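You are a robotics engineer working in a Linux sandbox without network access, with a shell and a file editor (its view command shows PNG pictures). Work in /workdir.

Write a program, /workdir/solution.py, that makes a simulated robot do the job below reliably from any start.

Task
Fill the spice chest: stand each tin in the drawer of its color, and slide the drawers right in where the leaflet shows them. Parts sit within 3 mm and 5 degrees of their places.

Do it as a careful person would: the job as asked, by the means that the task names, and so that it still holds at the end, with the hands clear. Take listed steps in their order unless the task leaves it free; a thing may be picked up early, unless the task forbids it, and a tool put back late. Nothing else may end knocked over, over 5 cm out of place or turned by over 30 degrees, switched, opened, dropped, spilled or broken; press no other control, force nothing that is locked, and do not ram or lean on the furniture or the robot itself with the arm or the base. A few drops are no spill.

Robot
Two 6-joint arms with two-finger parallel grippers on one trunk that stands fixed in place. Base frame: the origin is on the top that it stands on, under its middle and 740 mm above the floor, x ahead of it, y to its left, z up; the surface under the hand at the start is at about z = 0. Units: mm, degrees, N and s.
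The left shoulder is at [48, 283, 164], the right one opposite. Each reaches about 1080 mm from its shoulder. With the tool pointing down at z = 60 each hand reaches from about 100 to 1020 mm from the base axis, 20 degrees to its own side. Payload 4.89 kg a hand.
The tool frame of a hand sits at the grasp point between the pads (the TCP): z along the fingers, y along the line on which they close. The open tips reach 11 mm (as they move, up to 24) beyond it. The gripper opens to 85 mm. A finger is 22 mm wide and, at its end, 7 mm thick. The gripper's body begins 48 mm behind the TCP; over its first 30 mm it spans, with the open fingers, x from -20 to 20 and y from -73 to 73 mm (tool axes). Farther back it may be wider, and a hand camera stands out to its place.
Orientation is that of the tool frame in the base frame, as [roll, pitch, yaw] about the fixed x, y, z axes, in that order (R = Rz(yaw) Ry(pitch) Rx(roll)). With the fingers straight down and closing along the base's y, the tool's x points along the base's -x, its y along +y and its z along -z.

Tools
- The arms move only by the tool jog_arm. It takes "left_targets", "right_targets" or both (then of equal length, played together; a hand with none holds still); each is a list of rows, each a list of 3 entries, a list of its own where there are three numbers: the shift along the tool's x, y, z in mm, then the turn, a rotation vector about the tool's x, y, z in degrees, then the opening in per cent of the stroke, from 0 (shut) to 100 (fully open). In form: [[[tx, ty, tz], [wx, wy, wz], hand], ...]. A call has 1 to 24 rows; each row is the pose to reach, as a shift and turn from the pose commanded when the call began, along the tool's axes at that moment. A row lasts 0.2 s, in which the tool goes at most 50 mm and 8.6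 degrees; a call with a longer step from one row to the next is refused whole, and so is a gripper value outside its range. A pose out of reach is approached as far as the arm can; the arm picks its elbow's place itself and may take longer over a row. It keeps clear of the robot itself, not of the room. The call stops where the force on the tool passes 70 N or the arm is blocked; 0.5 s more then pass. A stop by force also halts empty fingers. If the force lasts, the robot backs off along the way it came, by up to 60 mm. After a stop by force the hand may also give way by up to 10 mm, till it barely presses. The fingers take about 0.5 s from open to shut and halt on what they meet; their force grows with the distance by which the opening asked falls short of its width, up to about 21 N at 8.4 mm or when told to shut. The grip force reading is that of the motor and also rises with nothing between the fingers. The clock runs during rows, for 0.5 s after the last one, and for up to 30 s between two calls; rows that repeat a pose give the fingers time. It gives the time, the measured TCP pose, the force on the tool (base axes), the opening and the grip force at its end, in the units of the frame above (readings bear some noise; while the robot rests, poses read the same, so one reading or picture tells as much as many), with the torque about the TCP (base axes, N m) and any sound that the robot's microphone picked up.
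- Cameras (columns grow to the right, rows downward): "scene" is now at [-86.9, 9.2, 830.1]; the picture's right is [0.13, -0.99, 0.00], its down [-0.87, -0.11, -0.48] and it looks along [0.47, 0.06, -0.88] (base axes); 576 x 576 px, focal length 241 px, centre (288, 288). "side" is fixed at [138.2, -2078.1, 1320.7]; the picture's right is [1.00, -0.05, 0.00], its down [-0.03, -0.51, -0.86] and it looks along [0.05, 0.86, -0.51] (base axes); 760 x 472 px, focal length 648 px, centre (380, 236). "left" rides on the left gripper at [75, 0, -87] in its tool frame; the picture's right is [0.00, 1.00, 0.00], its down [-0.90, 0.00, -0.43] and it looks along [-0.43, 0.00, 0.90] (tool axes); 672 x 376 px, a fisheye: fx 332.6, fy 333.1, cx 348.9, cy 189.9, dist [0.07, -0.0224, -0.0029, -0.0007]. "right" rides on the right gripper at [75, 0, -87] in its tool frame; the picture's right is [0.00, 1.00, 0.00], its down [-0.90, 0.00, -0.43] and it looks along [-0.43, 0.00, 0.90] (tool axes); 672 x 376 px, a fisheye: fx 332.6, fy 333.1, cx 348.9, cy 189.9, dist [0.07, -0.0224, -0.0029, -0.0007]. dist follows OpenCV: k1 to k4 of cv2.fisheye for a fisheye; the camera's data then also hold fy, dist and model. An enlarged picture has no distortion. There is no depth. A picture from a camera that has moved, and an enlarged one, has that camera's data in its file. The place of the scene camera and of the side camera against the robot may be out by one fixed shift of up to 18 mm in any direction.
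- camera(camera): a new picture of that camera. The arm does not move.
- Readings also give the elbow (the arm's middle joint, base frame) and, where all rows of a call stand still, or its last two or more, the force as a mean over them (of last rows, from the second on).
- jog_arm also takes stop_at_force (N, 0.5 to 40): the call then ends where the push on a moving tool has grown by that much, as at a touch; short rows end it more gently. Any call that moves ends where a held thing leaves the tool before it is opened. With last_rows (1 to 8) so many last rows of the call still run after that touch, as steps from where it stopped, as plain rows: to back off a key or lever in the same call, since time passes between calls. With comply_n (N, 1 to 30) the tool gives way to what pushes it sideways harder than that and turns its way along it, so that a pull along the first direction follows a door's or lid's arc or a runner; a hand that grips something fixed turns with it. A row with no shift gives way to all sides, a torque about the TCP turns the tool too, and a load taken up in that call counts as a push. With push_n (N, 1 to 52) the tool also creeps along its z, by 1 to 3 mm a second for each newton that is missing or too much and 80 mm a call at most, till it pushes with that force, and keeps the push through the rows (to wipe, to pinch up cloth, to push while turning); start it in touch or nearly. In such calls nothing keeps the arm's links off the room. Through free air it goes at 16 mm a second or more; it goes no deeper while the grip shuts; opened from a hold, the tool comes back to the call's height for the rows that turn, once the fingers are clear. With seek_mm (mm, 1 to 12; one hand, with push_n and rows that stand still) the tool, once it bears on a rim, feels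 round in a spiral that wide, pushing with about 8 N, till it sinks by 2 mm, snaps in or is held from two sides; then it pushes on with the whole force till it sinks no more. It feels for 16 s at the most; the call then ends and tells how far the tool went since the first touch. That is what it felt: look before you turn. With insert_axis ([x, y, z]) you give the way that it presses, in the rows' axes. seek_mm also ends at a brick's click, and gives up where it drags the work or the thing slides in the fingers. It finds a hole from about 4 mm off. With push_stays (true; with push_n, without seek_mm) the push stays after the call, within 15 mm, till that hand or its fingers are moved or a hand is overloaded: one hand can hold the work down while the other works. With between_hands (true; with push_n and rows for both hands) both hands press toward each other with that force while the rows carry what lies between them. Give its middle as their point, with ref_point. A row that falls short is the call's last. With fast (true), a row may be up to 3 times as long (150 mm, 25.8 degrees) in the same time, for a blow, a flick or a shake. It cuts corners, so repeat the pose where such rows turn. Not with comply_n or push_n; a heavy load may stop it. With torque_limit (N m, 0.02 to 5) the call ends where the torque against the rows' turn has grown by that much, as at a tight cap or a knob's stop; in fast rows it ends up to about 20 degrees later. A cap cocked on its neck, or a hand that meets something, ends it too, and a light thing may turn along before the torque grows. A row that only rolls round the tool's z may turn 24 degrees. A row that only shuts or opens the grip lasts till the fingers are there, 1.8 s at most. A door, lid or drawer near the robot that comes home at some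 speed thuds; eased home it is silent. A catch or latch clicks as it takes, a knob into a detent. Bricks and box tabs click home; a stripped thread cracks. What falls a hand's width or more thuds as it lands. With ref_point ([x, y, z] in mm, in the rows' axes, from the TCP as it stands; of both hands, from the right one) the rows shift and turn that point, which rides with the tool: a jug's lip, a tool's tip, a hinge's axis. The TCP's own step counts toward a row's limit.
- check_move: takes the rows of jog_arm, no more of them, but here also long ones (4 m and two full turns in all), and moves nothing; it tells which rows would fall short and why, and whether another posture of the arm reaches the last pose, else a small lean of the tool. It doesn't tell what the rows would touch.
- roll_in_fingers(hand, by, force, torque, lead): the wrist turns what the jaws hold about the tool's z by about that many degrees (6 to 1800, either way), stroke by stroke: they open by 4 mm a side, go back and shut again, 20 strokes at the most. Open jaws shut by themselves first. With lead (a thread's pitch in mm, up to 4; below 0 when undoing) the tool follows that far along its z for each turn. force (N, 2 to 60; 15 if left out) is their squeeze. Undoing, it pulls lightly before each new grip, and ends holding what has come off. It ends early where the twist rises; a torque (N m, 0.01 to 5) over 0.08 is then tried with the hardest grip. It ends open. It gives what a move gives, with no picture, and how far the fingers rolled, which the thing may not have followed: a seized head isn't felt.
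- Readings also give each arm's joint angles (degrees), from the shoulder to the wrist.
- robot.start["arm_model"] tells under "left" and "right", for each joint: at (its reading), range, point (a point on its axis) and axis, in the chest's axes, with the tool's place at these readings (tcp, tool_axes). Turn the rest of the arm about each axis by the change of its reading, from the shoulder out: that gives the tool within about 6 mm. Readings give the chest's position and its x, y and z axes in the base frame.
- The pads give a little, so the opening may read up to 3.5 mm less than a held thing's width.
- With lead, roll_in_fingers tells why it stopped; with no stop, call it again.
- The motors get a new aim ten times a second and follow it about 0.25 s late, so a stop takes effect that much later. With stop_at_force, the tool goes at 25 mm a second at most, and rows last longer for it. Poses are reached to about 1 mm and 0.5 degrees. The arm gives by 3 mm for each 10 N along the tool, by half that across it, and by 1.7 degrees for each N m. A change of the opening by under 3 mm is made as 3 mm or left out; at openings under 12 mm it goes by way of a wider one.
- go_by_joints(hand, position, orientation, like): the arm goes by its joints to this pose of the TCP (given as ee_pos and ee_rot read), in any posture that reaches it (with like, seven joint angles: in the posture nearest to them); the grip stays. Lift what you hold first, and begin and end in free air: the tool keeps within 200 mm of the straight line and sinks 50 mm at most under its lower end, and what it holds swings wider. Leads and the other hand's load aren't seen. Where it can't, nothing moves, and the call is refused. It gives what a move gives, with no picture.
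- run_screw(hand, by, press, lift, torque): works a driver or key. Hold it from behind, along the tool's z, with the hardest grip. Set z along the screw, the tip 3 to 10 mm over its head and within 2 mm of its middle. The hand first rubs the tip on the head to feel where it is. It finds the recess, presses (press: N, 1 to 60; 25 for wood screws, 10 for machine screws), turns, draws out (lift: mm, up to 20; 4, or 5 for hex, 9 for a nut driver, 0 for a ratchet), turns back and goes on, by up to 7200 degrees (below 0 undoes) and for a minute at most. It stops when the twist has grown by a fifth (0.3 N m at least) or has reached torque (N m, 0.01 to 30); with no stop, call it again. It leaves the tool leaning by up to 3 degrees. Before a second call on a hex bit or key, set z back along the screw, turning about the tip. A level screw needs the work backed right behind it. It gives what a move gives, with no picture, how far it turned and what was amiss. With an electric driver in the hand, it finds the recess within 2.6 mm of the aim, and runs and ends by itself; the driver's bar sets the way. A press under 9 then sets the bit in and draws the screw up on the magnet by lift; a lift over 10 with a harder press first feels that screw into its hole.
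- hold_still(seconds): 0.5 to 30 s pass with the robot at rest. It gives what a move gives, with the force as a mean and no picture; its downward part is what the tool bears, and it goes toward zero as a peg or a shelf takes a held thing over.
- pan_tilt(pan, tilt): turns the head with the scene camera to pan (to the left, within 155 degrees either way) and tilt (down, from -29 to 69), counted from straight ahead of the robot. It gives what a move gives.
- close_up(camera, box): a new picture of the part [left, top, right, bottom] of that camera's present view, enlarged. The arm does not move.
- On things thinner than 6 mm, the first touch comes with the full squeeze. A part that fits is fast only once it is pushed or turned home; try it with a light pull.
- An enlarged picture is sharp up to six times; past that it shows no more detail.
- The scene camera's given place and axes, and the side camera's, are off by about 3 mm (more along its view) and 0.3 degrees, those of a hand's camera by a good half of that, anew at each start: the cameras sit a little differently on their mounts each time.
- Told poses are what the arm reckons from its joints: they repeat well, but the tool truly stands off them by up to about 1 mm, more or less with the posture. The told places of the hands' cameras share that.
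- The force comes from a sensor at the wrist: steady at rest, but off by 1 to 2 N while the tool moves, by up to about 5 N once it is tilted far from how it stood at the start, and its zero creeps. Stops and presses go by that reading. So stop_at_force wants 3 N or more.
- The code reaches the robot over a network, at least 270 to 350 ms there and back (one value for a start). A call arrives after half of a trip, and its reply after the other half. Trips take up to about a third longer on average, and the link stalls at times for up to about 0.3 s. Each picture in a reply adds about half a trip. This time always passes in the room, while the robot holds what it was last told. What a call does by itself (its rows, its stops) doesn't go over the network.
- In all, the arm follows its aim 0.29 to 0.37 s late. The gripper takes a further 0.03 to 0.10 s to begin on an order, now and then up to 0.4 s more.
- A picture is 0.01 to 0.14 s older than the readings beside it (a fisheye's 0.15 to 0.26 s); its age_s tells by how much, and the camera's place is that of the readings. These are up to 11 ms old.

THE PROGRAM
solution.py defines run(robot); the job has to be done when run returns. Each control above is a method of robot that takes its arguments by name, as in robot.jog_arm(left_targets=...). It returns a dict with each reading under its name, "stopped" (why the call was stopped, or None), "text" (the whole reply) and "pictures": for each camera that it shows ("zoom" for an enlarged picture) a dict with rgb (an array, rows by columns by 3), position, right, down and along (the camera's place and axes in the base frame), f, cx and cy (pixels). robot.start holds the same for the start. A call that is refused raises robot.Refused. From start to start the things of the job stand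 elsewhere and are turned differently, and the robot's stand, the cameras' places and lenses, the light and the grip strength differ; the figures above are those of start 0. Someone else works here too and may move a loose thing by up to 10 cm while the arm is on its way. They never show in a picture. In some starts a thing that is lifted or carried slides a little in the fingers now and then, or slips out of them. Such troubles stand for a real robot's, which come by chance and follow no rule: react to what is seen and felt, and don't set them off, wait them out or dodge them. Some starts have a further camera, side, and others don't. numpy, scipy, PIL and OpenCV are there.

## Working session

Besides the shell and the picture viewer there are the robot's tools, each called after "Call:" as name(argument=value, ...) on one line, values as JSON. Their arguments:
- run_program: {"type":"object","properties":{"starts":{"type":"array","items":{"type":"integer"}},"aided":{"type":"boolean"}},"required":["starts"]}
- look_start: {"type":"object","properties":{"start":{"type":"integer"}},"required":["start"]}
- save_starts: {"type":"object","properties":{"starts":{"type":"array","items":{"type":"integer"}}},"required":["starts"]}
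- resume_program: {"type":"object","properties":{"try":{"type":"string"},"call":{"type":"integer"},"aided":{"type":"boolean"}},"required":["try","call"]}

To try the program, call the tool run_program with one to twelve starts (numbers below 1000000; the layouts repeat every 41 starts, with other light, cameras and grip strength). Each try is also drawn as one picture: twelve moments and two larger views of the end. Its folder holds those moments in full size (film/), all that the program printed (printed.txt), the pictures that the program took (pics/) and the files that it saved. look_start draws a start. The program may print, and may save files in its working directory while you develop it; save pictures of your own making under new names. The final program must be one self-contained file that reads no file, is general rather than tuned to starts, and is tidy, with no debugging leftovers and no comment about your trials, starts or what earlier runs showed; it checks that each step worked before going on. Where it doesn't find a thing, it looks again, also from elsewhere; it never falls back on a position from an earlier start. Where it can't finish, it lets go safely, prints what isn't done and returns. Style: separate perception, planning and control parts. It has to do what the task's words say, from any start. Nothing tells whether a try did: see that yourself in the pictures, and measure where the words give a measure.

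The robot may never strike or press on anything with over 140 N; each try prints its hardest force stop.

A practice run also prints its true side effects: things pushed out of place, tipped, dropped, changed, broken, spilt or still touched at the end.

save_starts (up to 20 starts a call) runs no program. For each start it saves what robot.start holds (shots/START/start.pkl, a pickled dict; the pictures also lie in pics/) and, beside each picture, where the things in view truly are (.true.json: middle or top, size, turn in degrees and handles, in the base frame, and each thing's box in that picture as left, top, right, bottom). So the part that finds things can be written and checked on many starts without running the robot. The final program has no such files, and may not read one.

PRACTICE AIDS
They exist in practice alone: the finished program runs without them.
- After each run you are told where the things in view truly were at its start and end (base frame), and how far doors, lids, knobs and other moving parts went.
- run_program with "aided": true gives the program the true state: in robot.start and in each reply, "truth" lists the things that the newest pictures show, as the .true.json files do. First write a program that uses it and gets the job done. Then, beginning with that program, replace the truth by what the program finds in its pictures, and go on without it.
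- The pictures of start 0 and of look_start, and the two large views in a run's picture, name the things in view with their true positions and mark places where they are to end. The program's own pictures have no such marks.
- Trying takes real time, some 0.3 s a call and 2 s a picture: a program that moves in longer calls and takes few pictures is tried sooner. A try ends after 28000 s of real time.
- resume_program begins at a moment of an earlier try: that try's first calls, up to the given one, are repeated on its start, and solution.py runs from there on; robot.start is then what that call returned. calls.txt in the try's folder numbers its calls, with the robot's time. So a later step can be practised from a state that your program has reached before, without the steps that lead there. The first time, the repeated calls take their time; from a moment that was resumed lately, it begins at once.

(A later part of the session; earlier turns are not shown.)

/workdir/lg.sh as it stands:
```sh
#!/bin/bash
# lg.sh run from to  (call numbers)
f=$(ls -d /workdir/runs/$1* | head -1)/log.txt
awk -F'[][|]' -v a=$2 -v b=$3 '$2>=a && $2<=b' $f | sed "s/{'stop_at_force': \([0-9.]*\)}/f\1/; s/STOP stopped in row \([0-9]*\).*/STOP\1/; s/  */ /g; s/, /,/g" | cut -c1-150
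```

```bash
cd /workdir && cat src/50_moves.py
```

```text
# ======================================================================================
# Planning: grasps and moves
# ======================================================================================

HOVER = 70.0
STEEPEST_LEAN = 52.0
PARKED = {hand: pointing_down(0, 190 * arm.side, 715, -70 * arm.side) for hand, arm in ARMS.items()}
OTHER = {"left": "right", "right": "left"}


@dataclass(eq=False)
class Grasp:
    """The tool's pose in the frame of the thing, the width between the pads, and a dislike."""

    tool: np.ndarray
    width: float
    cost: float = 0.0


def ring_of_grasps(shape, closing, width, places):
    """Grasps that close along one axis and come from all round it.

    Each place is a point, how far the fingertips reach past it, and a cost.
    """
    grasps, balls = [], hand_balls(min(width + 7, FULL_OPENING))
    for angle, side, (point, depth, cost) in itertools.product(range(0, 360, 15), (1, -1), places):
        way = turn(angle * closing) @ np.roll(closing, 1)
        tool = frame(np.array([np.cross(side * closing, way), side * closing, way]).T,
                     np.add(point, (depth - tip_reach(width)) * way))
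        if (shape.boxes.distance(apply(tool, balls[:, :3])) - balls[:, 3]).min() > 1.8:
            grasps.append(Grasp(tool, width, cost))
    return grasps


GRASPS = {
    TIN: ring_of_grasps(TIN, Y, TIN_WIDTH, [((0, 0, 22), 6, 0), ((0, 0, 22), -2, 1),
                                            ((9, 0, 22), -2, 9), ((-9, 0, 22), -2, 9)])
    + ring_of_grasps(TIN, X, TIN_LENGTH, [((0, 0, 22), 4, 5), ((0, 7, 22), 0, 14), ((0, -7, 22), 0, 14)])
    + ring_of_grasps(TIN, Z, TIN_HEIGHT, [((0, 0, 22), 4, 5)]),
    DRAWER: ring_of_grasps(DRAWER, Y, TRAY_WIDTH, [((23, 0, 11), 8, 0), ((23, 0, 11), 3, 5),
                                                   ((35, 0, 11), 8, 8), ((35, 0, 11), 3, 12),
                                                   ((48, 0, 11), 8, 16)])
    + ring_of_grasps(DRAWER, Y, PLATE_SIZE, [((-3.4, 0, 30), 4, 14)])
    + ring_of_grasps(DRAWER, X, PLATE_THICKNESS, [((-3.4, 0, 42), 8, 12), ((-3.4, 0, 46), 8, 16)])
    + ring_of_grasps(DRAWER, X, TRAY_LENGTH + PLATE_THICKNESS, [((29.5, 0, 13), -10, 40)])}

# Ways to lie other than upright, for turning a thing over in two moves.
SIDE_RESTS = {TIN: (Y, -Y, X, -X), DRAWER: (Y, -Y, -X)}

# In the frame of a bay: the lane in which its drawer is lowered and slid in.
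LANE = Boxes.spanning([(-112, -8, -54, 54, -5, 150)])
# In the frame of the chest: where no part is put out of the way.
FORECOURT = Boxes.spanning([(-85, 0, -130, 130, 0, 100)])


def lean(tool):
    return np.degrees(np.arccos(np.clip(-tool[..., 2, 2], -1, 1)))


@dataclass
class Move:
    """Carry a thing to a goal, which is a pose in the frame of the `anchor` if there is one."""

    thing: Thing
    hand: str
    grasp: Grasp
    goal: np.ndarray
    anchor: Thing = None

    @property
    def target(self):
        return self.goal if self.anchor is None else self.anchor.pose @ self.goal


@dataclass
class Push:
    """Push a drawer that lies in the mouth of its bay right in."""

    thing: Thing
    hand: str


@dataclass
class Way:
    """Tool poses from free air to the work, and the opening for coming or going empty."""

    poses: list
    opening: float


class Planner:
    """Chooses the next move. `hand` is the one that is out; `grip` is how it holds the scene's
    held thing; `assumed` gives things other poses than they have, or takes them away.

    `margin` is the least gap that the fingers keep. A move that is under way makes do with less.
    """

    def __init__(self, scene, hand, grip=None, margin=2.0, assumed=()):
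        self.scene, self.hand, self.grip, self.margin = scene, hand, grip, margin
        self.layout = {thing: thing.pose for thing in scene.things} | dict(assumed)
        self.hands = [hand] if scene.held else [hand, OTHER[hand]]
        self._ways_to_take = {}

    def assuming(self, changes):
        return Planner(self.scene, self.hand, self.grip, self.margin, self.layout | changes)

    def room(self, hand, without=()):
        things = Boxes.joined(thing.shape.boxes.at(pose) for thing, pose in self.layout.items()
                              if pose is not None and thing not in without)
        return FreeRoom(ARMS[hand], things, surroundings(self.scene.room_origin), parked_balls(OTHER[hand]))

    def load(self, group, tool, slack=0.0):
        """What a hand at `tool` carries, as balls in the tool frame."""
        points = np.concatenate([apply(inverse(tool) @ self.layout[thing], thing.shape.skin) for thing in group])
        return np.column_stack([points, np.full(len(points), -slack)])

    def group(self, thing):
        return [thing, *self.scene.riders(thing)]

    # ----- can a hand get at it?

    def access(self, hand, group, grasp):
        """The way by which a hand lifts the group from where it lies, or sets it there."""
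        tool = self.layout[group[0]] @ grasp.tool
        room = self.room(hand, without=group)
        if lean(tool) > STEEPEST_LEAN or room.clearance(tool, grasp.width) < self.margin - 1:
            return None
        opening = self._opening(hand, tool, grasp)
        if opening is None:
            return None
        load = self.load(group, tool, slack=2.5)
        for first in (6 * Z, 3 * Z - 25 * self.scene.chest.pose[:3, 0]):
            poses = [shifted(tool, first + rise * Z) for rise in (HOVER, 45, 20, 0)]
            if room.clearance(poses, grasp.width, load) > self.margin - 1:
                return Way([poses[0], poses[-1], tool], opening)
        return None

    def _opening(self, hand, tool, grasp, extras=(18, 12, 7)):
        """The opening with which the empty hand best comes and goes along its fingers."""
        room, poses = self.room(hand), [slid(tool, -back * Z) for back in (0, 12, 25, 45, HOVER)]
        best = (self.margin - 0.5, None)
        for extra in extras:
            opening = min(grasp.width + extra, FULL_OPENING)
            gap = room.clearance(poses, opening)
            if gap > best[0] + 0.5:
                best = (gap, opening)
            if gap > 2.9:
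                break
        return best[1]

    def way_to_take(self, thing, hand, grasp):
        if (hand, grasp, thing) not in self._ways_to_take:
            self._ways_to_take[hand, grasp, thing] = self.access(hand, self.group(thing), grasp)
        return self._ways_to_take[hand, grasp, thing]

    def way_to_deliver(self, move):
        """Two poses to stop at and look, then those of the last, careful stretch."""
        if move.anchor is self.scene.chest:
            return self._way_into_bay(move)
        there = self.assuming(self.scene.moving(move.thing, move.target))
        way = there.access(move.hand, self.group(move.thing), move.grasp)
        if way is None or not close(way.poses[1], way.poses[2], 10, 1):
            return None
        above, _, tool = way.poses
        if move.anchor is None:
            return Way([above, shifted(tool, 12 * Z), shifted(tool, -0.5 * Z)], way.opening)
        aside = slid(shifted(above, 15 * Z), -35 * X)
        if there.room(move.hand).clearance(aside, move.grasp.width) < TRANSIT_MARGIN:
            aside = above
        return Way([aside, shifted(tool, (TRAY_HEIGHT + 6) * Z), shifted(tool, -0.5 * Z)], way.opening)

    def _way_into_bay(self, move):
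        group, grasp = self.group(move.thing), move.grasp

        def tool_at(out, up):
            return slid(move.target, (-out, 0, up)) @ grasp.tool

        if lean(tool_at(0, 0)) > 25:
            return None
        entry, room = TRAY_LENGTH + 8, self.room(move.hand, without=group)
        load = self.load(group, self.layout[move.thing] @ grasp.tool)
        if room.clearance([tool_at(entry, up) for up in (HOVER, 45, 20, 4)], grasp.width, load) < self.margin:
            return None
        for out in range(30, 55, 2):
            if room.clearance([tool_at(back, 0) for back in (out, entry)], grasp.width) < 2:
                continue
            there = self.assuming(self.scene.moving(move.thing, slid(move.target, -out * X)))
            opening = there._opening(move.hand, tool_at(out, 0), grasp, extras=(10, 7))
            if opening is not None:
                return Way([tool_at(entry, HOVER), tool_at(entry, 2.2), tool_at(out, 2.2), tool_at(out, 0)],
                           opening)
        return None

    def way_to_push(self, push):
        """Down before the knob with shut fingers, then along the bay."""
        colour = push.thing.colour
        bay, left = self.scene.bay(colour), self.scene.way_left(colour)
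        if left is None:
            return None
        sideways = apply(inverse(bay) @ push.thing.pose, -KNOB_REACH * X)[1]
        at_knob = pointing_down(-KNOB_REACH - FINGER_WIDTH / 2, 0, KNOB_HEIGHT - 12 + tip_reach(0))
        before = bay @ shifted(at_knob, (-left - 6, sideways, 0))
        poses = [shifted(before, HOVER * Z), before, bay @ shifted(at_knob, 1.5 * X)]
        room = self.room(push.hand, without=self.group(push.thing))
        return Way(poses, 0.0) if room.along(Leg.chain(*poses), 0.0) > self.margin - 0.5 else None

    # ----- single moves

    def _holds(self, thing, goal):
        """(cost, hand, grasp) for the grasps that lean little enough here and at the goal."""
        if thing is self.scene.held:
            return [(0.0, self.hand, self.grip)]
        grasps = GRASPS[thing.shape]
        tools = np.array([grasp.tool for grasp in grasps])
        here, there = lean(self.layout[thing] @ tools), lean(goal @ tools)
        costs = 0.3 * (here + there) + [grasp.cost for grasp in grasps]
        holds = [(costs[i] + 15 * (hand != self.hand), hand, grasps[i]) for hand in self.hands
                 for i in np.flatnonzero(np.maximum(here, there) < STEEPEST_LEAN)]
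        return sorted(holds, key=lambda hold: hold[0])

    def carry(self, thing, goals, anchor=None, limit=np.inf, suits=lambda goal: True):
        """A move to the first of the goals that suits and can be reached at a cost within the limit."""
        held = thing is self.scene.held
        for goal in goals:
            holds = (hold for hold in self._holds(thing, goal if anchor is None else anchor.pose @ goal)
                     if hold[0] < limit and (held or self.way_to_take(thing, *hold[1:])))
            for count, (_, hand, grasp) in enumerate(itertools.islice(holds, 40 if anchor else 16)):
                if count == 0 and not suits(goal):
                    break
                move = Move(thing, hand, grasp, goal, anchor)
                way, tool = self.way_to_deliver(move), self.layout[thing] @ grasp.tool
                if way and self.room(hand, without=self.group(thing)).route(
                        tool if held else self.way_to_take(thing, hand, grasp).poses[0], way.poses[0],
                        grasp.width, self.load(self.group(thing), tool)):
                    return move
        return None

    def seat_tin(self, colour):
        tin, drawer = self.scene.tins[colour], self.scene.drawers[colour]
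        seats = [TIN_SEAT, TIN_SEAT @ frame(turn(180 * Z))]
        seats.sort(key=lambda seat: apart(drawer.pose @ seat, tin.pose)[1])
        return self.carry(tin, seats, drawer, limit=14) or self.carry(tin, seats, drawer, limit=36)

    def insert_drawer(self, colour):
        return self.carry(self.scene.drawers[colour], [frame(pos=BAYS[LEAFLET[colour]])],
                          self.scene.chest, limit=34)

    def push_drawer(self, colour):
        pushes = (Push(self.scene.drawers[colour], hand) for hand in self.hands)
        return next((push for push in pushes if self.way_to_push(push)), None)

    # ----- putting things where they are easier to work with

    def level_under(self, shape, pose):
        """The height of the board or of the top, if the thing's whole footprint is over one of them."""
        points = apply(inverse(self.scene.board.pose) @ pose, shape.corners)
        beyond = (np.abs(points[:, :2]) - BOARD.high[:2]).max(1)
        return BOARD_THICKNESS if beyond.max() < 6 else 0.0 if beyond.min() > 1 else None

    def _plain_grasps(self, shape):
        upright = [grasp for grasp in GRASPS[shape] if lean(grasp.tool) < 1]
        if shape is DRAWER:
            return [grasp for grasp in upright if grasp.cost == 0 and grasp.tool[0, 0] < 0]
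        return [grasp for grasp in upright if grasp.cost == 1]

    def handy(self, thing, pose):
        """Whether the job can go on from this pose: the tin goes in and the drawer lifts out."""
        tin, drawer = self.scene.tins[thing.colour], self.scene.drawers[thing.colour]
        seat = (pose if thing is drawer else drawer.pose) @ TIN_SEAT
        seated = self.assuming({thing: pose} | {tin: seat})
        seating = [hand for hand in ARMS if any(seated.access(hand, [tin], grasp)
                                                for grasp in self._plain_grasps(TIN))]
        if thing is tin:
            there = self.assuming({tin: pose})
            return any(all(there.access(hand, [tin], grasp) for grasp in self._plain_grasps(TIN))
                       for hand in seating or ARMS)
        return bool(seating) and any(seated.access(hand, [drawer, tin], grasp)
                                     for hand in ARMS for grasp in self._plain_grasps(DRAWER))

    def ready_for_tin(self, drawer):
        level = self.level_under(DRAWER, drawer.pose)
        return (tilt(drawer.pose) < 3 and level is not None and abs(drawer.pose[2, 3] - level) < 3
                and self.handy(drawer, drawer.pose))

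    def spots(self, thing, ups, aside):
        """Free, flat places for the thing with one of its directions `ups` upward, the best first."""
        scene, shape, chest = self.scene, thing.shape, self.scene.chest.pose
        others = [other.shape.boxes.at(pose) for other, pose in self.layout.items()
                  if pose is not None and other not in (scene.board, *self.group(thing))]
        others = Boxes.joined(others + [MAST_FOOT.grown(20)] + [FORECOURT.at(chest)] * aside)
        places = apply(chest, lattice(np.arange(-220, 130, 20), np.arange(-340, 341, 20), [10]))
        gaps = others.distance(places)
        keep = (gaps > 35) & (places[:, 0] > 110)
        places, gaps = places[keep], gaps[keep]
        ideal = apply(chest, (-75, 0, 0))
        place_costs = (0.25 * np.linalg.norm(places - thing.middle, axis=1)
                       + 0.3 * np.linalg.norm(places - ideal, axis=1) + 2 * np.maximum(shape.size + 35 - gaps, 0))
        rots = spun(ups, 30)
        turn_costs = np.array([0.15 * apart(frame(rot), thing.pose)[1]
                               + 0.3 * abs(heading(rot)) * (shape is DRAWER) for rot in rots])
        for index in np.argsort((place_costs[:, None] + turn_costs).ravel())[:4000]:
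            place, rot = places[index // len(rots)], rots[index % len(rots)]
            pose = frame(rot, place - rot @ shape.middle)
            level = self.level_under(shape, pose)
            if level is not None:
                pose = shifted(pose, (level - apply(pose, shape.corners)[:, 2].min()) * Z)
                skin = apply(pose, shape.skin)
                edge = np.abs(apply(inverse(scene.board.pose), skin)[:, :2]) - BOARD.high[:2]
                if others.distance(skin).min() > 14 and np.abs(edge.max(1)).min() > 5:
                    yield pose

    def restage(self, thing, aside=False):
        """A move that leaves the thing upright and handy or, failing that, a step nearer to it."""
        def some(ups, count):
            spread = []
            for pose in self.spots(thing, ups, aside):
                if not any(close(pose, other, 45, 10) for other in spread):
                    spread.append(pose)
                    if len(spread) == count:
                        break
            return spread

        upright, handy = some([Z], 70), functools.cache(lambda key: self.handy(thing, by_key[key]))
        by_key = {id(pose): pose for pose in upright}
        for limit in (14, 30, np.inf):
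            move = self.carry(thing, upright, limit=limit, suits=lambda pose: handy(id(pose)))
            if move:
                return move
        move = self.carry(thing, upright)
        if move is None and (tilt(thing.pose) > 60 or thing is self.scene.held):
            move = self.carry(thing, some(SIDE_RESTS[thing.shape], 120))
        return move

    # ----- what to do next

    def next_move(self, colour):
        """The next move toward having this colour's drawer filled and in, or None."""
        scene, held = self.scene, self.scene.held
        tin, drawer = scene.tins[colour], scene.drawers[colour]
        lane = LANE.at(scene.bay(colour))
        in_lane = [part for part in self._loose_parts() if part not in (held, *self.group(drawer), tin)
                   and lane.distance(apply(part.pose, part.shape.skin)).min() < 0]
        if in_lane:
            subject, tries = in_lane[0], [lambda plan: plan.restage(in_lane[0], aside=True)]
        elif scene.loaded(colour) and scene.way_left(colour) is not None:
            subject, tries = None, [lambda plan: plan.push_drawer(colour)]
        elif scene.loaded(colour):
            subject, tries = drawer, [lambda plan: plan.insert_drawer(colour), lambda plan: plan.restage(drawer)]
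        elif held is not drawer and self.ready_for_tin(drawer):
            subject, tries = tin, [lambda plan: plan.seat_tin(colour), lambda plan: plan.restage(tin)]
        else:
            subject, tries = drawer, [lambda plan: plan.restage(drawer)]
        if held not in (None, subject):
            return self.restage(held, aside=True)
        return next(filter(None, (attempt(self) for attempt in tries)), None) or self._make_room(
            subject or drawer, tries)

    def _loose_parts(self):
        """The parts that may be moved: not those in the bays, and a filled drawer as one."""
        riders = self.scene.carried()
        return [part for part in self.scene.parts if part.pose is not None and part not in riders]

    def _make_room(self, subject, tries):
        """A move that takes away a neighbour which stands in the way of all the tries."""
        if self.scene.held:
            return None
        distance = {part: np.linalg.norm(part.middle - subject.middle) for part in self._loose_parts()
                    if part is not subject}
        near = sorted((part for part in distance if distance[part] < 150), key=distance.get)
        in_the_way = [part for part in near[:3] if any(
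            attempt(self.assuming(self.scene.moving(part, None))) for attempt in tries)]
        return next(filter(None, (self.restage(part, aside=True) for part in in_the_way or near)), None)


@functools.cache
def parked_balls(hand):
    return ARMS[hand].balls(PARKED[hand], FULL_OPENING)
```

```bash
cd /workdir && cat src/70_job.py
```

```text
# ======================================================================================
# The job
# ======================================================================================

WIDE_BOX, NEAR_BOX = (124, 0, 574, 250), (149, 20, 549, 376)
HOME_WITHIN = 1.5
MOVES_PER_COLOUR, ROUNDS = 16, 2


class Job:
    """Looks, plans one move, makes it, checks it, and so on until the chest is full."""

    def __init__(self, robot):
        self.driver, self.scene = Driver(robot), Scene()
        self.cameras = {hand: Camera(inverse(self.driver.pose(hand)) @ told_pose(robot.start["pictures"][hand]))
                        for hand in ARMS}
        self.hand, self.grip = "right", None

    @property
    def tool(self):
        return self.driver.pose(self.hand)

    def planner(self, under_way=True):
        if self.scene.held:
            self.scene.put(self.scene.held, self.tool @ inverse(self.grip.tool))
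        return Planner(self.scene, self.hand, self.grip, margin=0.0 if under_way else 2.0)

    def next_move(self, colour):
        return self.planner(under_way=False).next_move(colour) or self.planner().next_move(colour)

    # ----- going about

    def room(self, hand):
        scene, other_arm = self.scene, self.driver.balls(OTHER[hand])
        if scene.room_origin is None:
            return FreeRoom(ARMS[hand], UNSEEN_WORK, unseen_surroundings(self.driver.balls("left")), other_arm)
        things = scene.hulls(scene.moving(scene.held, None) if scene.held else {})
        return FreeRoom(ARMS[hand], things, surroundings(scene.room_origin), other_arm)

    def path_to(self, goal, hand=None):
        hand, plan = hand or self.hand, self.planner()
        load = plan.load(plan.group(self.scene.held), self.tool) if self.scene.held else None
        return self.room(hand).route(self.driver.pose(hand), goal, self.driver.opening(hand), load)

    def travel(self, goal, hand=None):
        path = self.path_to(goal, hand)
        if path is None:
            raise Trouble("there is no free way for the arm")
        self.follow(path, hand, step=30 if self.scene.held else 44)

    def follow(self, path, hand=None, **how):
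        stopped = self.driver.follow(hand or self.hand, path, **how)
        self.check_grip()
        if stopped:
            raise Trouble(f"the arm was stopped on its way: {stopped}")

    def go(self, *poses, step=25, **guards):
        self.follow(Leg.chain(self.tool, *poses), step=step, **guards)

    def feel_to(self, pose, step, force):
        """Goes gently toward a pose until something is touched; tells how much of the way is left."""
        way = unit((pose - self.tool)[:3, 3])
        self.driver.move(self.hand, pose, step, stop_at_force=force)
        self.check_grip()
        return (pose - self.tool)[:3, 3] @ way

    def check_grip(self):
        held = self.scene.held
        if held and self.driver.opening(self.hand) < max(self.grip.width - 8, 2):
            self.let_go(self.grip.width + 18)
            self.lose(held)
            raise Trouble(f"the {held.name} slipped out of the fingers")

    def let_go(self, opening):
        self.planner()
        self.scene.held = self.grip = None
        self.driver.set_opening(self.hand, opening)

    def lose(self, thing):
        """Notes that a thing lies somewhere below where it was."""
        self.scene.put(thing, shifted(thing.pose, min(0, 45 - thing.middle[2]) * Z))
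        for each in self.scene.moving(thing, None):
            each.lost = True

    def use(self, hand):
        """Parks the arm that is out if the other one is wanted."""
        if hand != self.hand:
            self.travel(PARKED[self.hand])
            self.hand = hand
        if self.cameras[hand].board_tone is None:
            self.survey([self.scene.chest.pose[1, 3]])

    def leave_the_start(self):
        """Draws both hands straight back from under the shelf, and parks the left arm."""
        for hand in ARMS:
            self.driver.set_opening(hand, FULL_OPENING)
        for hand in sorted(ARMS, key=lambda hand: self.driver.pose(hand)[0, 3]):
            pose = self.driver.pose(hand)
            alone = FreeRoom(ARMS[hand], NOTHING, NOTHING, self.driver.balls(OTHER[hand]))
            for x in range(230, int(pose[0, 3]), 20):
                path = Leg.chain(pose, shifted(pose, (x - pose[0, 3]) * X))
                if alone.along(path, FULL_OPENING) > 0:
                    self.follow(path, hand)
                    break
        if self.path_to(PARKED["left"], "left") is None:
            self.travel(PARKED["right"], "right")
        self.travel(PARKED["left"], "left")

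    # ----- looking

    def view(self, box, masked=None):
        """A picture from where the hand is, with the robot and the `masked` thing left out."""
        balls = [MAST] + [self.driver.balls(hand) for hand in ARMS]
        if masked:
            balls.append([(*apply(self.tool @ inverse(self.grip.tool), masked.shape.middle), masked.shape.size)])
        return View(self.driver.close_up(self.hand, box), self.cameras[self.hand], np.concatenate(balls))

    def look(self, *focus):
        """Measures these things, and what the hand holds, from where the hand is."""
        view, held = self.view(NEAR_BOX), self.scene.held
        if held:
            self.scene.put(held, view.tool @ inverse(self.grip.tool))
        self.scene.update([view], (*focus, held))
        if held:
            self.grip = Grasp(inverse(held.pose) @ view.tool, self.grip.width)

    def survey(self, ys, x=215, z=352):
        """Looks down on the top from a row of places; a hand's first pictures also set up its camera."""
        camera, views = self.cameras[self.hand], []
        if not self.scene.held:
            self.driver.set_opening(self.hand, FULL_OPENING)
        for y in ys:
            path = next(filter(None, (self.path_to(pointing_down(x + ahead, y, z - ahead / 2))
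                                      for ahead in (0, 40, -40, 80))), None)
            if path:
                self.follow(path)
                views.append(self.view(WIDE_BOX, masked=self.scene.held))
        if views and camera.board_tone is None:
            camera.offset, camera.board_tone = find_eye_offset(views), find_board_tone(views)
        if views:
            self.planner()
            self.scene.update(views)

    def find(self, things):
        """Looks for lost things near where they were, then all over; tells whether all are found."""
        def lost():
            return [thing for thing in (self.scene.board, self.scene.chest, *things) if thing.lost]

        for thing in lost():
            if thing.lost and thing.pose is not None:
                x, y, _ = thing.middle
                self.survey([y - 45, y + 45], x=np.clip(x + 20, 190, 330), z=260)
        for turn_number, (x, z) in enumerate(((215, 352), (215, 352), (300, 270), (170, 280))):
            if not lost():
                break
            if turn_number and not self.scene.held:
                self.travel(PARKED[self.hand])
                self.hand = OTHER[self.hand]
            self.survey(60 + ARMS[self.hand].side * np.array([240, 80, -80, -270]), x, z)
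        for thing in lost():
            print(f"The {thing.name} was not found.")
        return not lost()

    def inspect_bay(self, colour):
        """Measures the chest, and the drawer if it is there, from close before the bay."""
        self.driver.set_opening(self.hand, FULL_OPENING)
        self.travel(self.scene.bay(colour) @ pointing_down(-25, 0, 115))
        self.look(self.scene.chest, *[self.scene.drawers[colour]] * (self.scene.way_left(colour) is not None))

    # ----- the moves

    def fetch(self, move):
        """Picks the thing up; tells whether it did. It does not if the thing lies otherwise than thought."""
        thing, grasp, planned = move.thing, move.grasp, move.thing.pose
        way = self.planner().way_to_take(thing, self.hand, grasp)
        if way is None:
            return False
        self.driver.set_opening(self.hand, way.opening)
        self.travel(slid(way.poses[-1], -HOVER * Z))
        group = self.planner().group(thing)
        self.look(*group)
        plan = self.planner()
        if thing.lost or not close(planned, thing.pose, 9, 7) or plan.group(thing) != group:
            return False
        way = plan.way_to_take(thing, self.hand, grasp)
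        if way is None or not plan.way_to_deliver(move):
            return False
        tool = way.poses[-1]
        self.driver.set_opening(self.hand, way.opening)
        self.go(slid(tool, -(HOVER - 10) * Z))
        if self.feel_to(tool, step=4, force=6) > 2.5:
            self.back_off()
            raise Trouble(f"the fingers met something on their way down to the {thing.name}")
        self.driver.set_opening(self.hand, 0)
        if not -5 < self.driver.opening(self.hand) - grasp.width < 3:
            self.driver.set_opening(self.hand, way.opening)
            self.back_off()
            raise Trouble(f"the fingers did not close on the {thing.name} as they should")
        self.scene.held, self.grip = thing, grasp
        self.go(*way.poses[1::-1])
        return True

    def back_off(self):
        self.go(slid(self.tool, -HOVER * Z))

    def deliver(self, move):
        """Brings the held thing to its goal, measuring both at two stops on the way in."""
        way = self.fresh_way(move)
        self.travel(way.poses[0])
        planned = move.target
        self.look(*[move.anchor] * (move.anchor in self.scene.parts))
        way = self.fresh_way(move)
        if not close(planned, move.target, 9, 7):
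            return
        above = shifted(way.poses[1], 35 * Z)
        self.go(above)
        try:
            if self.feel_to(way.poses[1], step=5, force=6) > 2.5:
                raise Trouble(f"the {move.thing.name} met something on its way down")
            self.look()
            way = self.fresh_way(move)
            self.go(way.poses[1])
            for pose in way.poses[2:]:
                if self.feel_to(pose, step=2.5, force=5) > 3.5:
                    raise Trouble(f"the {move.thing.name} did not go in")
        except Trouble:
            self.go(way.poses[1], above, step=10)
            raise
        self.let_go(way.opening)
        self.back_off()
        self.look(*self.planner().group(move.thing), *[move.anchor] * (move.anchor in self.scene.parts))

    def fresh_way(self, move):
        move.grasp = self.grip
        way = None if move.anchor and move.anchor.lost else self.planner().way_to_deliver(move)
        if way is None:
            raise Trouble(f"the {move.thing.name} cannot go where it was meant to")
        return way

    def push_home(self, push):
        way = self.planner().way_to_push(push)
        self.driver.set_opening(self.hand, 0)
        self.travel(way.poses[0])
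        if self.feel_to(way.poses[1], step=5, force=6) > 2.5:
            self.back_off()
            raise Trouble(f"the fingers met something before the {push.thing.name}")
        short = self.feel_to(way.poses[2], step=2.5, force=5)
        bay = self.scene.bay(push.thing.colour)
        self.scene.put(push.thing, slid(bay, -max(short - 1.5, 0) * X))
        self.go(shifted(self.tool, -10 * bay[:3, 0]), shifted(self.tool, -10 * bay[:3, 0] + HOVER * Z))
        self.inspect_bay(push.thing.colour)

    def make(self, move):
        self.use(move.hand)
        if isinstance(move, Push):
            self.push_home(move)
            return
        if not self.scene.held:
            if move.anchor is self.scene.chest:
                self.inspect_bay(move.thing.colour)
            if not self.fetch(move):
                return
        self.deliver(move)

    # ----- the whole

    def done(self, colour):
        left = self.scene.way_left(colour)
        return (self.scene.loaded(colour) and not self.scene.drawers[colour].lost
                and left is not None and left < HOME_WITHIN)

    def fill(self, colour):
        """Makes moves until the drawer of this colour is filled and in, or none is left to try."""
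        for _ in range(MOVES_PER_COLOUR):
            if self.done(colour):
                return
            wanted = [self.scene.drawers[colour], self.scene.tins[colour]]
            try:
                move = self.find(wanted) and self.next_move(colour)
                if not move:
                    print(f"{colour}: no way was found to go on")
                    return
                self.make(move)
            except Trouble as trouble:
                print(f"{colour}: {trouble}")

    def set_down(self):
        """Puts down what the hand holds: in a free place or, failing that, right where it is."""
        try:
            move = self.scene.held and self.planner().restage(self.scene.held, aside=True)
            if move:
                self.deliver(move)
        except Trouble as trouble:
            print(trouble)
        if self.scene.held:
            self.feel_to(shifted(self.tool, -self.tool[2, 3] * Z), step=5, force=5)
            self.let_go(self.grip.width + 10)
            self.back_off()

    def check_chest(self):
        """Takes the hand clear of the chest and looks over all drawers that are in."""
        self.driver.set_opening(self.hand, FULL_OPENING)
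        self.travel(self.scene.chest.pose @ pointing_down(-20, 0, 190))
        self.look(*self.scene.riders(self.scene.chest))

    def run(self):
        self.leave_the_start()
        self.find(self.scene.parts)
        if self.scene.chest.lost:
            raise Trouble("the chest was not found")
        for _ in range(ROUNDS):
            for colour in LEAFLET:
                self.fill(colour)
                self.set_down()
            self.check_chest()
            if all(map(self.done, LEAFLET)):
                return


def run(robot):
    job = Job(robot)
    try:
        job.run()
    except Trouble as trouble:
        print(f"Gave up: {trouble}")
    open_steps = [colour for colour in LEAFLET if not job.done(colour)]
    print(f"Not done: {', '.join(open_steps)}." if open_steps else "All five drawers are filled and in.")
```

View /workdir/runs/011_start19/film.png

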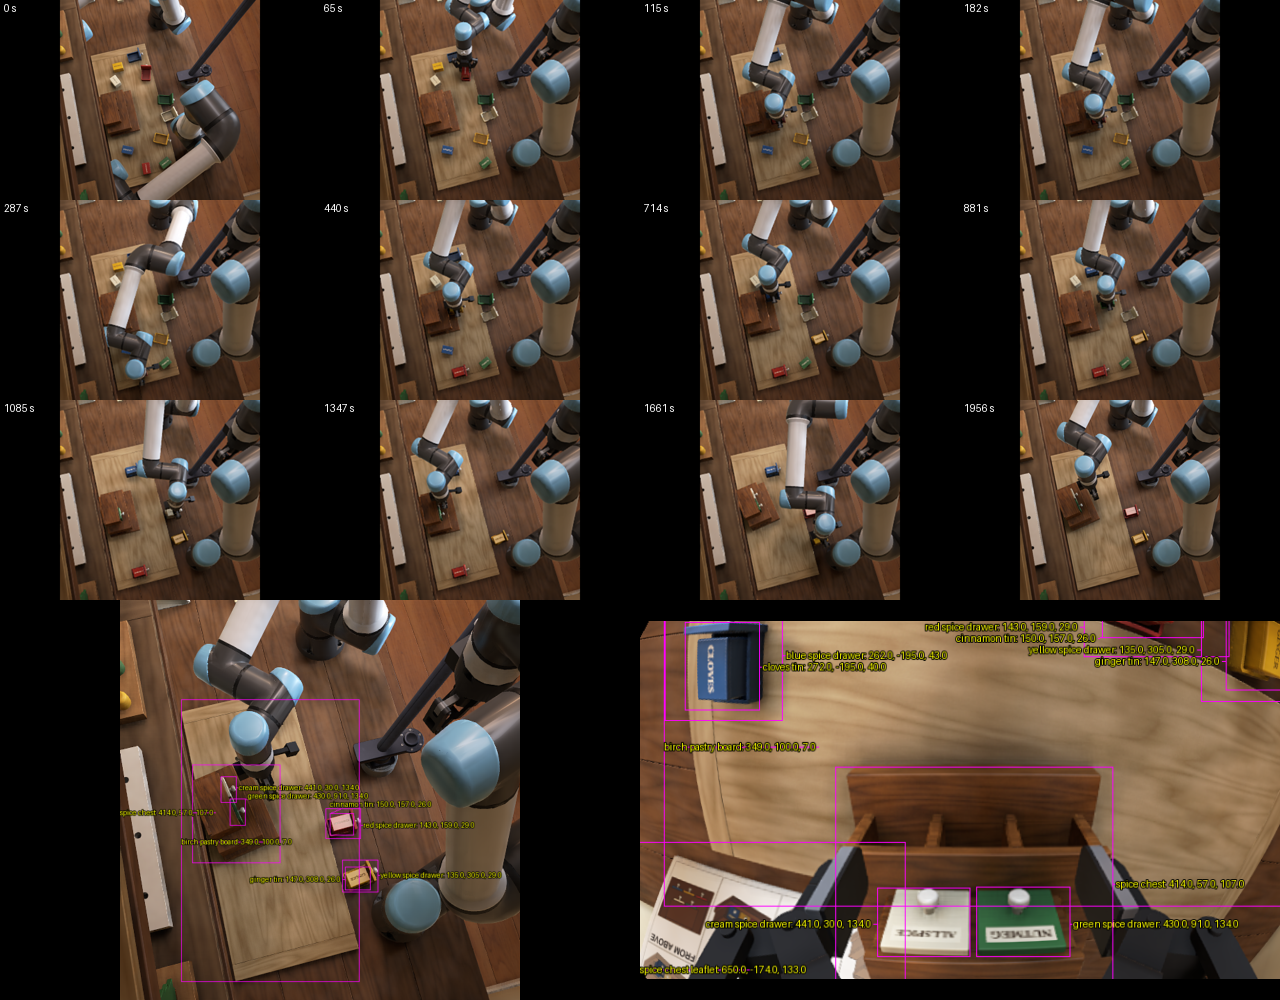

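```bash
cd /workdir && ./lg.sh 011 40 110; grep -n "MOVE\|PRINT" runs/011_start19/log.txt | awk '{print}' | uniq -f1 | head -80 | cut -c1-130
```

```text
[40|94] jog r 17 [226.0,-92.6,38.3] err [-0.1,-0.3,0.1] 0.4 op 68.0 F [-0.3,1.0,0.8] f6 
[41|96] jog r 2 [226.0,-92.6,38.5] err [0.0,0.0,0.2] 0.1 op 49.9 F [-0.2,1.1,1.1] 
[42|98] jog r 6 [225.8,-92.7,113.9] err [-0.3,-0.4,-0.3] 0.4 op 49.9 F [-0.6,0.4,-0.4] 
[43|102] jog r 12 [323.1,163.6,132.0] err [0.9,0.0,-0.3] 0.4 op 49.9 F [-0.6,0.7,-0.4] 
[44|102] LOOK #9 0.1s held=red drawer
[44|102] red drawer q0.97 [321.0,164.0,136.0] d [0.2,-0.1,-0.3] 0.3 err [-0.7,-0.5,-0.1] yaw -0.4 tilt 0.1/0
[45|104] jog r 3 [322.0,163.7,99.5] err [0.0,0.0,-0.2] 0.1 op 49.9 F [0.0,1.1,0.5] 
[46|107] jog r 9 [321.9,163.3,66.9] err [-0.1,-0.4,2.2] 0.1 op 49.9 F [-0.1,0.9,1.7] f6 STOP9
[47|107] LOOK #10 0.1s held=red drawer
[47|107] red drawer q0.98 [321.0,163.0,70.0] d [0.1,0.0,-0.2] 0.0 err [-0.4,-0.9,-0.6] yaw -0.4 tilt 0.1/0
[48|108] jog r 1 [321.9,163.5,66.8] err [0.0,-0.1,1.9] 0.2 op 49.9 F [-1.2,-0.5,5.4] 
[49|112] jog r 13 [341.5,164.8,66.7] err [-6.2,1.3,1.8] 0.2 op 49.9 F [0.9,-0.3,1.4] f5 STOP12
[50|115] jog r 10 [321.6,163.4,100.3] err [-0.4,-0.3,0.6] 0.2 op 49.9 F [-0.3,1.1,-0.3] 
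[50|115] PRINT red: the red drawer did not go in
[50|115] MOVE red drawer right -> chest w49.8 c0.0 lean 0
[51|116] jog r 3 [322.1,163.9,132.2] err [0.2,0.3,-0.5] 0.5 op 49.9 F [0.0,1.4,-0.5] 
[52|116] LOOK #11 0.1s held=red drawer
[52|116] red drawer q0.97 [321.0,164.0,136.0] d [-0.0,-0.0,-0.0] 0.0 err [-0.4,-0.3,-0.3] yaw -0.3 tilt 0.5/1
[53|119] jog r 3 [322.0,164.1,100.1] err [0.1,0.4,0.2] 0.2 op 49.9 F [-0.6,0.6,0.7] 
[54|121] jog r 9 [321.7,163.5,66.8] err [-0.2,-0.2,1.9] 0.3 op 49.9 F [-0.2,0.8,1.8] f6 STOP9
[55|121] LOOK #12 0.1s held=red drawer
[55|121] red drawer q0.98 [320.0,163.0,70.0] d [0.0,0.0,-0.0] 0.0 err [0.4,-0.7,0.3] yaw -0.2 tilt 0.2/0
[56|123] jog r 1 [322.0,163.7,66.8] err [0.1,0.1,1.9] 0.3 op 49.9 F [-0.5,-0.3,6.0] 
[57|126] jog r 13 [335.1,164.2,66.7] err [-12.6,0.7,1.8] 0.2 op 49.9 F [0.9,1.4,2.7] f5 STOP9
[58|128] jog r 9 [321.1,162.9,97.6] err [-0.8,-0.8,-2.3] 0.5 op 49.9 F [0.0,1.0,-0.4] 
[58|128] PRINT red: the red drawer did not go in
[58|128] MOVE red drawer right -> chest w49.8 c0.0 lean 0
[59|130] jog r 3 [322.2,163.6,132.4] err [0.3,-0.0,-0.3] 0.3 op 49.9 F [0.5,1.2,-0.9] 
[60|130] LOOK #13 0.1s held=red drawer
[60|130] red drawer q0.98 [320.0,163.0,136.0] d [-0.0,-0.0,0.0] 0.0 err [-0.6,-0.7,-0.1] yaw -0.3 tilt 0.3/0
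[61|132] jog r 3 [321.3,163.8,99.8] err [-0.6,0.1,-0.1] 0.4 op 49.9 F [-0.7,0.6,0.1] 
[62|135] jog r 9 [322.4,163.6,66.9] err [0.5,-0.1,2.0] 0.3 op 49.9 F [0.0,1.1,1.1] f6 STOP9
[63|135] LOOK #14 0.1s held=red drawer
[63|135] red drawer q0.98 [321.0,163.0,70.0] d [0.0,0.0,-0.0] 0.0 err [0.1,-1.0,0.4] yaw -0.3 tilt 0.3/0
[64|137] jog r 1 [322.4,163.7,66.9] err [0.5,0.1,1.9] 0.2 op 49.9 F [1.6,-0.6,4.9] 
[65|139] jog r 12 [330.4,164.1,66.5] err [-17.3,0.6,1.5] 0.2 op 49.9 F [0.2,0.7,2.9] f5 STOP6
[66|142] jog r 9 [321.5,163.0,97.6] err [-0.4,-0.7,-2.3] 0.5 op 49.9 F [0.2,0.7,-0.9] 
[66|142] PRINT red: the red drawer did not go in
[66|142] MOVE red drawer right -> chest w49.8 c0.0 lean 0
[67|143] jog r 3 [321.9,163.6,133.0] err [0.0,-0.0,0.2] 0.4 op 49.9 F [-0.7,0.7,0.4] 
[68|143] LOOK #15 0.1s held=red drawer
[68|143] red drawer q0.98 [320.0,163.0,137.0] d [-0.0,-0.0,0.0] 0.0 err [-0.7,-0.8,0.1] yaw -0.3 tilt 0.4/0
[69|145] jog r 3 [322.0,163.9,99.0] err [0.1,0.2,-0.9] 0.2 op 49.9 F [-0.4,0.8,0.2] 
[70|148] jog r 9 [321.6,163.4,66.7] err [-0.3,-0.3,1.8] 0.3 op 49.9 F [-0.2,0.8,3.3] f6 
[71|148] LOOK #16 0.1s held=red drawer
[71|148] red drawer q0.98 [320.0,163.0,70.0] d [0.0,0.0,-0.0] 0.0 err [0.3,-1.0,0.4] yaw -0.3 tilt 0.2/0
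[72|150] jog r 1 [321.7,163.5,66.7] err [-0.2,-0.1,1.7] 0.1 op 49.9 F [-1.5,-0.8,8.1] 
[73|152] jog r 13 [334.2,164.5,66.7] err [-13.5,1.0,1.7] 0.1 op 49.9 F [1.0,0.6,1.0] f5 STOP8
[74|155] jog r 9 [321.3,163.2,100.3] err [-0.6,-0.5,0.4] 0.1 op 49.9 F [-0.2,0.6,-1.0] 
[74|155] PRINT red: the red drawer did not go in
[74|155] MOVE red drawer right -> chest w49.8 c0.0 lean 0
[75|157] jog r 3 [322.2,163.8,132.7] err [0.3,0.2,-0.1] 0.1 op 49.9 F [-0.1,0.6,-0.8] 
[76|157] LOOK #17 0.1s held=red drawer
[76|157] red drawer q0.98 [321.0,164.0,136.0] d [-0.0,-0.0,0.0] 0.0 err [0.0,-0.4,0.4] yaw -0.2 tilt 0.1/0
[77|159] jog r 3 [321.8,164.0,99.2] err [-0.1,0.3,-0.7] 0.4 op 49.9 F [-0.4,0.4,0.1] 
[78|162] jog r 9 [322.1,163.9,66.7] err [0.2,0.2,1.8] 0.2 op 49.9 F [0.2,2.5,3.3] f6 
[79|162] LOOK #18 0.0s held=red drawer
[79|162] red drawer q0.98 [321.0,163.0,70.0] d [0.0,0.0,-0.0] 0.0 err [-0.4,-0.8,0.5] yaw -0.2 tilt 0.1/0
[80|163] jog r 1 [322.1,163.7,66.6] err [0.2,0.1,1.6] 0.3 op 49.9 F [-0.3,2.8,7.2] 
[81|166] jog r 13 [331.7,163.3,66.6] err [-16.0,-0.2,1.6] 0.2 op 49.9 F [1.2,0.9,0.9] f5 STOP8
[82|168] jog r 9 [321.5,163.9,100.1] err [-0.4,0.2,0.2] 0.0 op 49.9 F [0.1,1.1,-0.4] 
[82|168] PRINT red: the red drawer did not go in
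[82|168] MOVE red drawer right -> chest w49.8 c0.0 lean 0
[83|170] jog r 3 [322.5,163.4,132.9] err [0.6,-0.2,0.1] 0.1 op 49.9 F [-0.4,0.3,-0.9] 
[84|170] LOOK #19 0.0s held=red drawer
[84|170] red drawer q0.98 [321.0,163.0,137.0] d [-0.0,-0.0,0.0] 0.0 err [-0.1,-1.0,-0.5] yaw -0.2 tilt 0.1/0
[85|172] jog r 3 [321.4,163.9,99.8] err [-0.5,0.2,-0.1] 0.1 op 49.9 F [-0.1,0.6,0.1] 
[86|175] jog r 9 [321.8,164.1,66.8] err [-0.1,0.4,1.9] 0.0 op 49.9 F [-0.3,0.5,0.7] f6 STOP9
[87|175] LOOK #20 0.0s held=red drawer
[87|175] red drawer q0.98 [320.0,164.0,70.0] d [0.0,0.0,-0.0] 0.0 err [0.2,-0.3,-0.6] yaw -0.3 tilt 0.1/0
[88|177] jog r 1 [322.3,163.5,66.6] err [0.4,-0.1,1.6] 0.3 op 49.9 F [0.1,2.9,4.6] 
[89|179] jog r 12 [336.0,163.8,66.6] err [-11.7,0.3,1.6] 0.4 op 49.9 F [1.3,1.4,3.3] f5 STOP9
[90|182] jog r 9 [320.9,163.4,97.4] err [-1.0,-0.3,-2.5] 0.6 op 49.9 F [0.0,0.8,-0.7] 
[90|182] PRINT red: the red drawer did not go in
[90|182] MOVE red drawer right -> chest w49.8 c0.0 lean 0
[91|184] jog r 3 [321.7,163.1,133.0] err [-0.2,-0.5,0.2] 0.2 op 49.9 F [-0.2,1.1,-0.9] 
[92|184] LOOK #21 0.1s held=red drawer
[92|184] red drawer q0.98 [321.0,163.0,136.0] d [-0.0,-0.0,0.1] 0.0 err [-0.5,-0.2,-0.5] yaw -0.2 tilt 0.2/0
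[93|186] jog r 3 [322.4,164.1,99.8] err [0.5,0.4,-0.1] 0.2 op 49.9 F [-0.1,0.3,-0.3] 
[94|189] jog r 9 [322.0,163.9,66.6] err [0.1,0.2,1.7] 0.1 op 49.9 F [-0.7,-0.5,5.6] f6 
[95|189] LOOK #22 0.1s held=red drawer
[95|189] red drawer q0.98 [321.0,163.0,70.0] d [0.0,0.0,-0.0] 0.0 err [-0.4,-0.6,0.3] yaw -0.3 tilt 0.1/0
[96|190] jog r 1 [322.0,164.2,66.6] err [0.1,0.6,1.6] 0.3 op 49.9 F [-0.6,-1.0,7.7] 
[97|193] jog r 13 [333.8,164.1,66.7] err [-13.9,0.6,1.7] 0.1 op 49.9 F [0.0,0.7,0.6] f5 STOP8
[98|196] jog r 9 [321.0,163.1,100.0] err [-0.9,-0.6,0.1] 0.1 op 49.9 F [-0.1,0.7,-1.0] 
[98|196] PRINT red: the red drawer did not go in
[98|196] MOVE red drawer right -> chest w49.8 c0.0 lean 0
[99|197] jog r 3 [322.1,163.6,132.5] err [0.2,-0.0,-0.3] 0.1 op 49.9 F [0.3,0.7,-0.2] 
[100|197] LOOK #23 0.1s held=red drawer
[100|197] red drawer q0.98 [321.0,163.0,136.0] d [-0.1,-0.0,0.0] 0.0 err [-0.4,-0.7,0.2] yaw -0.3 tilt 0.1/0
[101|200] jog r 3 [322.1,163.9,99.9] err [0.2,0.2,-0.0] 0.1 op 49.9 F [0.4,0.9,0.3] 
[102|202] jog r 9 [322.1,163.6,66.8] err [0.2,-0.1,1.9] 0.2 op 49.9 F [0.2,0.6,3.3] f6 
[103|202] LOOK #24 0.1s held=red drawer
[103|202] red drawer q0.98 [321.0,163.0,70.0] d [0.0,0.0,-0.0] 0.0 err [-0.5,-0.6,0.4] yaw -0.4 tilt 0.1/0
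[104|204] jog r 1 [322.1,163.7,66.7] err [0.2,0.1,1.8] 0.3 op 49.9 F [-0.7,0.2,8.7] 
[105|207] jog r 13 [337.9,164.4,66.8] err [-9.8,0.9,1.9] 0.1 op 49.9 F [0.2,0.9,1.4] f5 STOP10
[106|210] jog r 10 [320.9,163.2,100.3] err [-1.0,-0.5,0.4] 0.1 op 49.9 F [-0.3,0.8,0.5] 
[106|210] PRINT red: the red drawer did not go in
[106|210] MOVE red drawer right -> chest w49.8 c0.0 lean 0
[107|212] jog r 3 [322.4,164.1,132.4] err [0.5,0.5,-0.3] 0.1 op 49.9 F [-0.3,0.8,-0.6] 
[108|212] LOOK #25 0.1s held=red drawer
[108|212] red drawer q0.98 [321.0,164.0,136.0] d [-0.1,-0.0,0.0] 0.0 err [-0.2,-0.3,0.3] yaw -0.4 tilt 0.0/0
[109|214] jog r 3 [322.0,163.2,99.4] err [0.0,-0.5,-0.5] 0.1 op 49.9 F [-0.5,0.4,-0.5] 
[110|217] jog r 9 [322.5,164.1,66.6] err [0.5,0.4,1.7] 0.1 op 49.9 F [0.0,1.2,1.1] f6 STOP9
20:[11|21] MOVE red tin right -> red drawer w38.0 c1 lean 0
25:[14|39] MOVE red tin right -> red drawer w38.0 c9 lean 0
29:[16|42] MOVE red tin right -> red drawer w38.0 c1 lean 15
52:[32|74] MOVE red drawer right -> chest w49.8 c0 lean 0
76:[50|115] PRINT red: the red drawer did not go in
77:[50|115] MOVE red drawer right -> chest w49.8 c0.0 lean 0
88:[58|128] PRINT red: the red drawer did not go in
89:[58|128] MOVE red drawer right -> chest w49.8 c0.0 lean 0
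100:[66|142] PRINT red: the red drawer did not go in
101:[66|142] MOVE red drawer right -> chest w49.8 c0.0 lean 0
112:[74|155] PRINT red: the red drawer did not go in
113:[74|155] MOVE red drawer right -> chest w49.8 c0.0 lean 0
124:[82|168] PRINT red: the red drawer did not go in
125:[82|168] MOVE red drawer right -> chest w49.8 c0.0 lean 0
136:[90|182] PRINT red: the red drawer did not go in
137:[90|182] MOVE red drawer right -> chest w49.8 c0.0 lean 0
148:[98|196] PRINT red: the red drawer did not go in
149:[98|196] MOVE red drawer right -> chest w49.8 c0.0 lean 0
160:[106|210] PRINT red: the red drawer did not go in
161:[106|210] MOVE red drawer right -> chest w49.8 c0.0 lean 0
172:[114|224] PRINT red: the red drawer did not go in
173:[114|224] MOVE red drawer right -> chest w49.8 c0.0 lean 1
184:[122|239] PRINT red: the red drawer did not go in
185:[122|239] MOVE red drawer right -> chest w49.8 c0.0 lean 1
196:[130|251] PRINT red: the red drawer did not go in
197:[130|251] MOVE red drawer right -> chest w49.8 c0.0 lean 1
208:[138|263] PRINT red: the red drawer did not go in
209:[138|263] MOVE red drawer right -> chest w49.8 c0.0 lean 1
220:[146|275] PRINT red: the red drawer did not go in
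235:[156|293] MOVE yellow tin right -> yellow drawer w38.0 c1 lean 0
259:[173|331] MOVE yellow drawer right -> chest w49.8 c0 lean 0
283:[191|368] PRINT yellow: the yellow drawer did not go in
284:[191|368] MOVE yellow drawer right -> chest w49.8 c0.0 lean 0
295:[199|382] PRINT yellow: the yellow drawer did not go in
296:[199|382] MOVE yellow drawer right -> chest w49.8 c0.0 lean 0
307:[207|396] PRINT yellow: the yellow drawer did not go in
308:[207|396] MOVE yellow drawer right -> chest w49.8 c0.0 lean 0
319:[215|408] PRINT yellow: the yellow drawer did not go in
320:[215|408] MOVE yellow drawer right -> chest w49.8 c0.0 lean 0
331:[223|421] PRINT yellow: the yellow drawer did not go in
332:[223|421] MOVE yellow drawer right -> chest w49.8 c0.0 lean 0
343:[231|434] PRINT yellow: the yellow drawer did not go in
344:[231|434] MOVE yellow drawer right -> chest w49.8 c0.0 lean 0
355:[239|446] PRINT yellow: the yellow drawer did not go in
356:[239|446] MOVE yellow drawer right -> chest w49.8 c0.0 lean 0
367:[247|460] PRINT yellow: the yellow drawer did not go in
368:[247|460] MOVE yellow drawer right -> chest w49.8 c0.0 lean 0
379:[255|473] PRINT yellow: the yellow drawer did not go in
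380:[255|473] MOVE yellow drawer right -> chest w49.8 c0.0 lean 0
391:[263|487] PRINT yellow: the yellow drawer did not go in
392:[263|487] MOVE yellow drawer right -> chest w49.8 c0.0 lean 0
403:[271|501] PRINT yellow: the yellow drawer did not go in
404:[271|501] MOVE yellow drawer right -> chest w49.8 c0.0 lean 0
415:[279|514] PRINT yellow: the yellow drawer did not go in
416:[279|514] MOVE yellow drawer right -> chest w49.8 c0.0 lean 0
427:[287|526] PRINT yellow: the yellow drawer did not go in
428:[287|526] MOVE yellow drawer right -> chest w49.8 c0.0 lean 0
439:[295|540] PRINT yellow: the yellow drawer did not go in
440:[295|540] MOVE yellow drawer right -> chest w49.8 c0.0 lean 0
451:[303|553] PRINT yellow: the yellow drawer did not go in
458:[308|562] PRINT the arm was stopped on its way: the arm fell short
462:[311|567] MOVE blue tin right -> blue drawer w38.0 c1 lean 0
486:[328|609] MOVE blue drawer right -> chest w49.8 c0 lean 0
511:[347|655] PRINT blue: the blue drawer did not go in
512:[347|655] MOVE blue drawer right -> chest w49.8 c0.0 lean 0
523:[355|669] PRINT blue: the blue drawer did not go in
524:[355|669] MOVE blue drawer right -> chest w49.8 c0.0 lean 0
535:[363|683] PRINT blue: the blue drawer did not go in
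536:[363|683] MOVE blue drawer right -> chest w49.8 c0.0 lean 0
547:[371|697] PRINT blue: the blue drawer did not go in
548:[371|697] MOVE blue drawer right -> chest w49.8 c0.0 lean 0
559:[379|710] PRINT blue: the blue drawer did not go in
560:[379|710] MOVE blue drawer right -> chest w49.8 c0.0 lean 0
571:[387|722] PRINT blue: the blue drawer did not go in
572:[387|722] MOVE blue drawer right -> chest w49.8 c0.0 lean 0
583:[395|735] PRINT blue: the blue drawer did not go in
584:[395|735] MOVE blue drawer right -> chest w49.8 c0.0 lean 0
595:[403|749] PRINT blue: the blue drawer did not go in
596:[403|749] MOVE blue drawer right -> chest w49.8 c0.0 lean 0
607:[411|764] PRINT blue: the blue drawer did not go in
```

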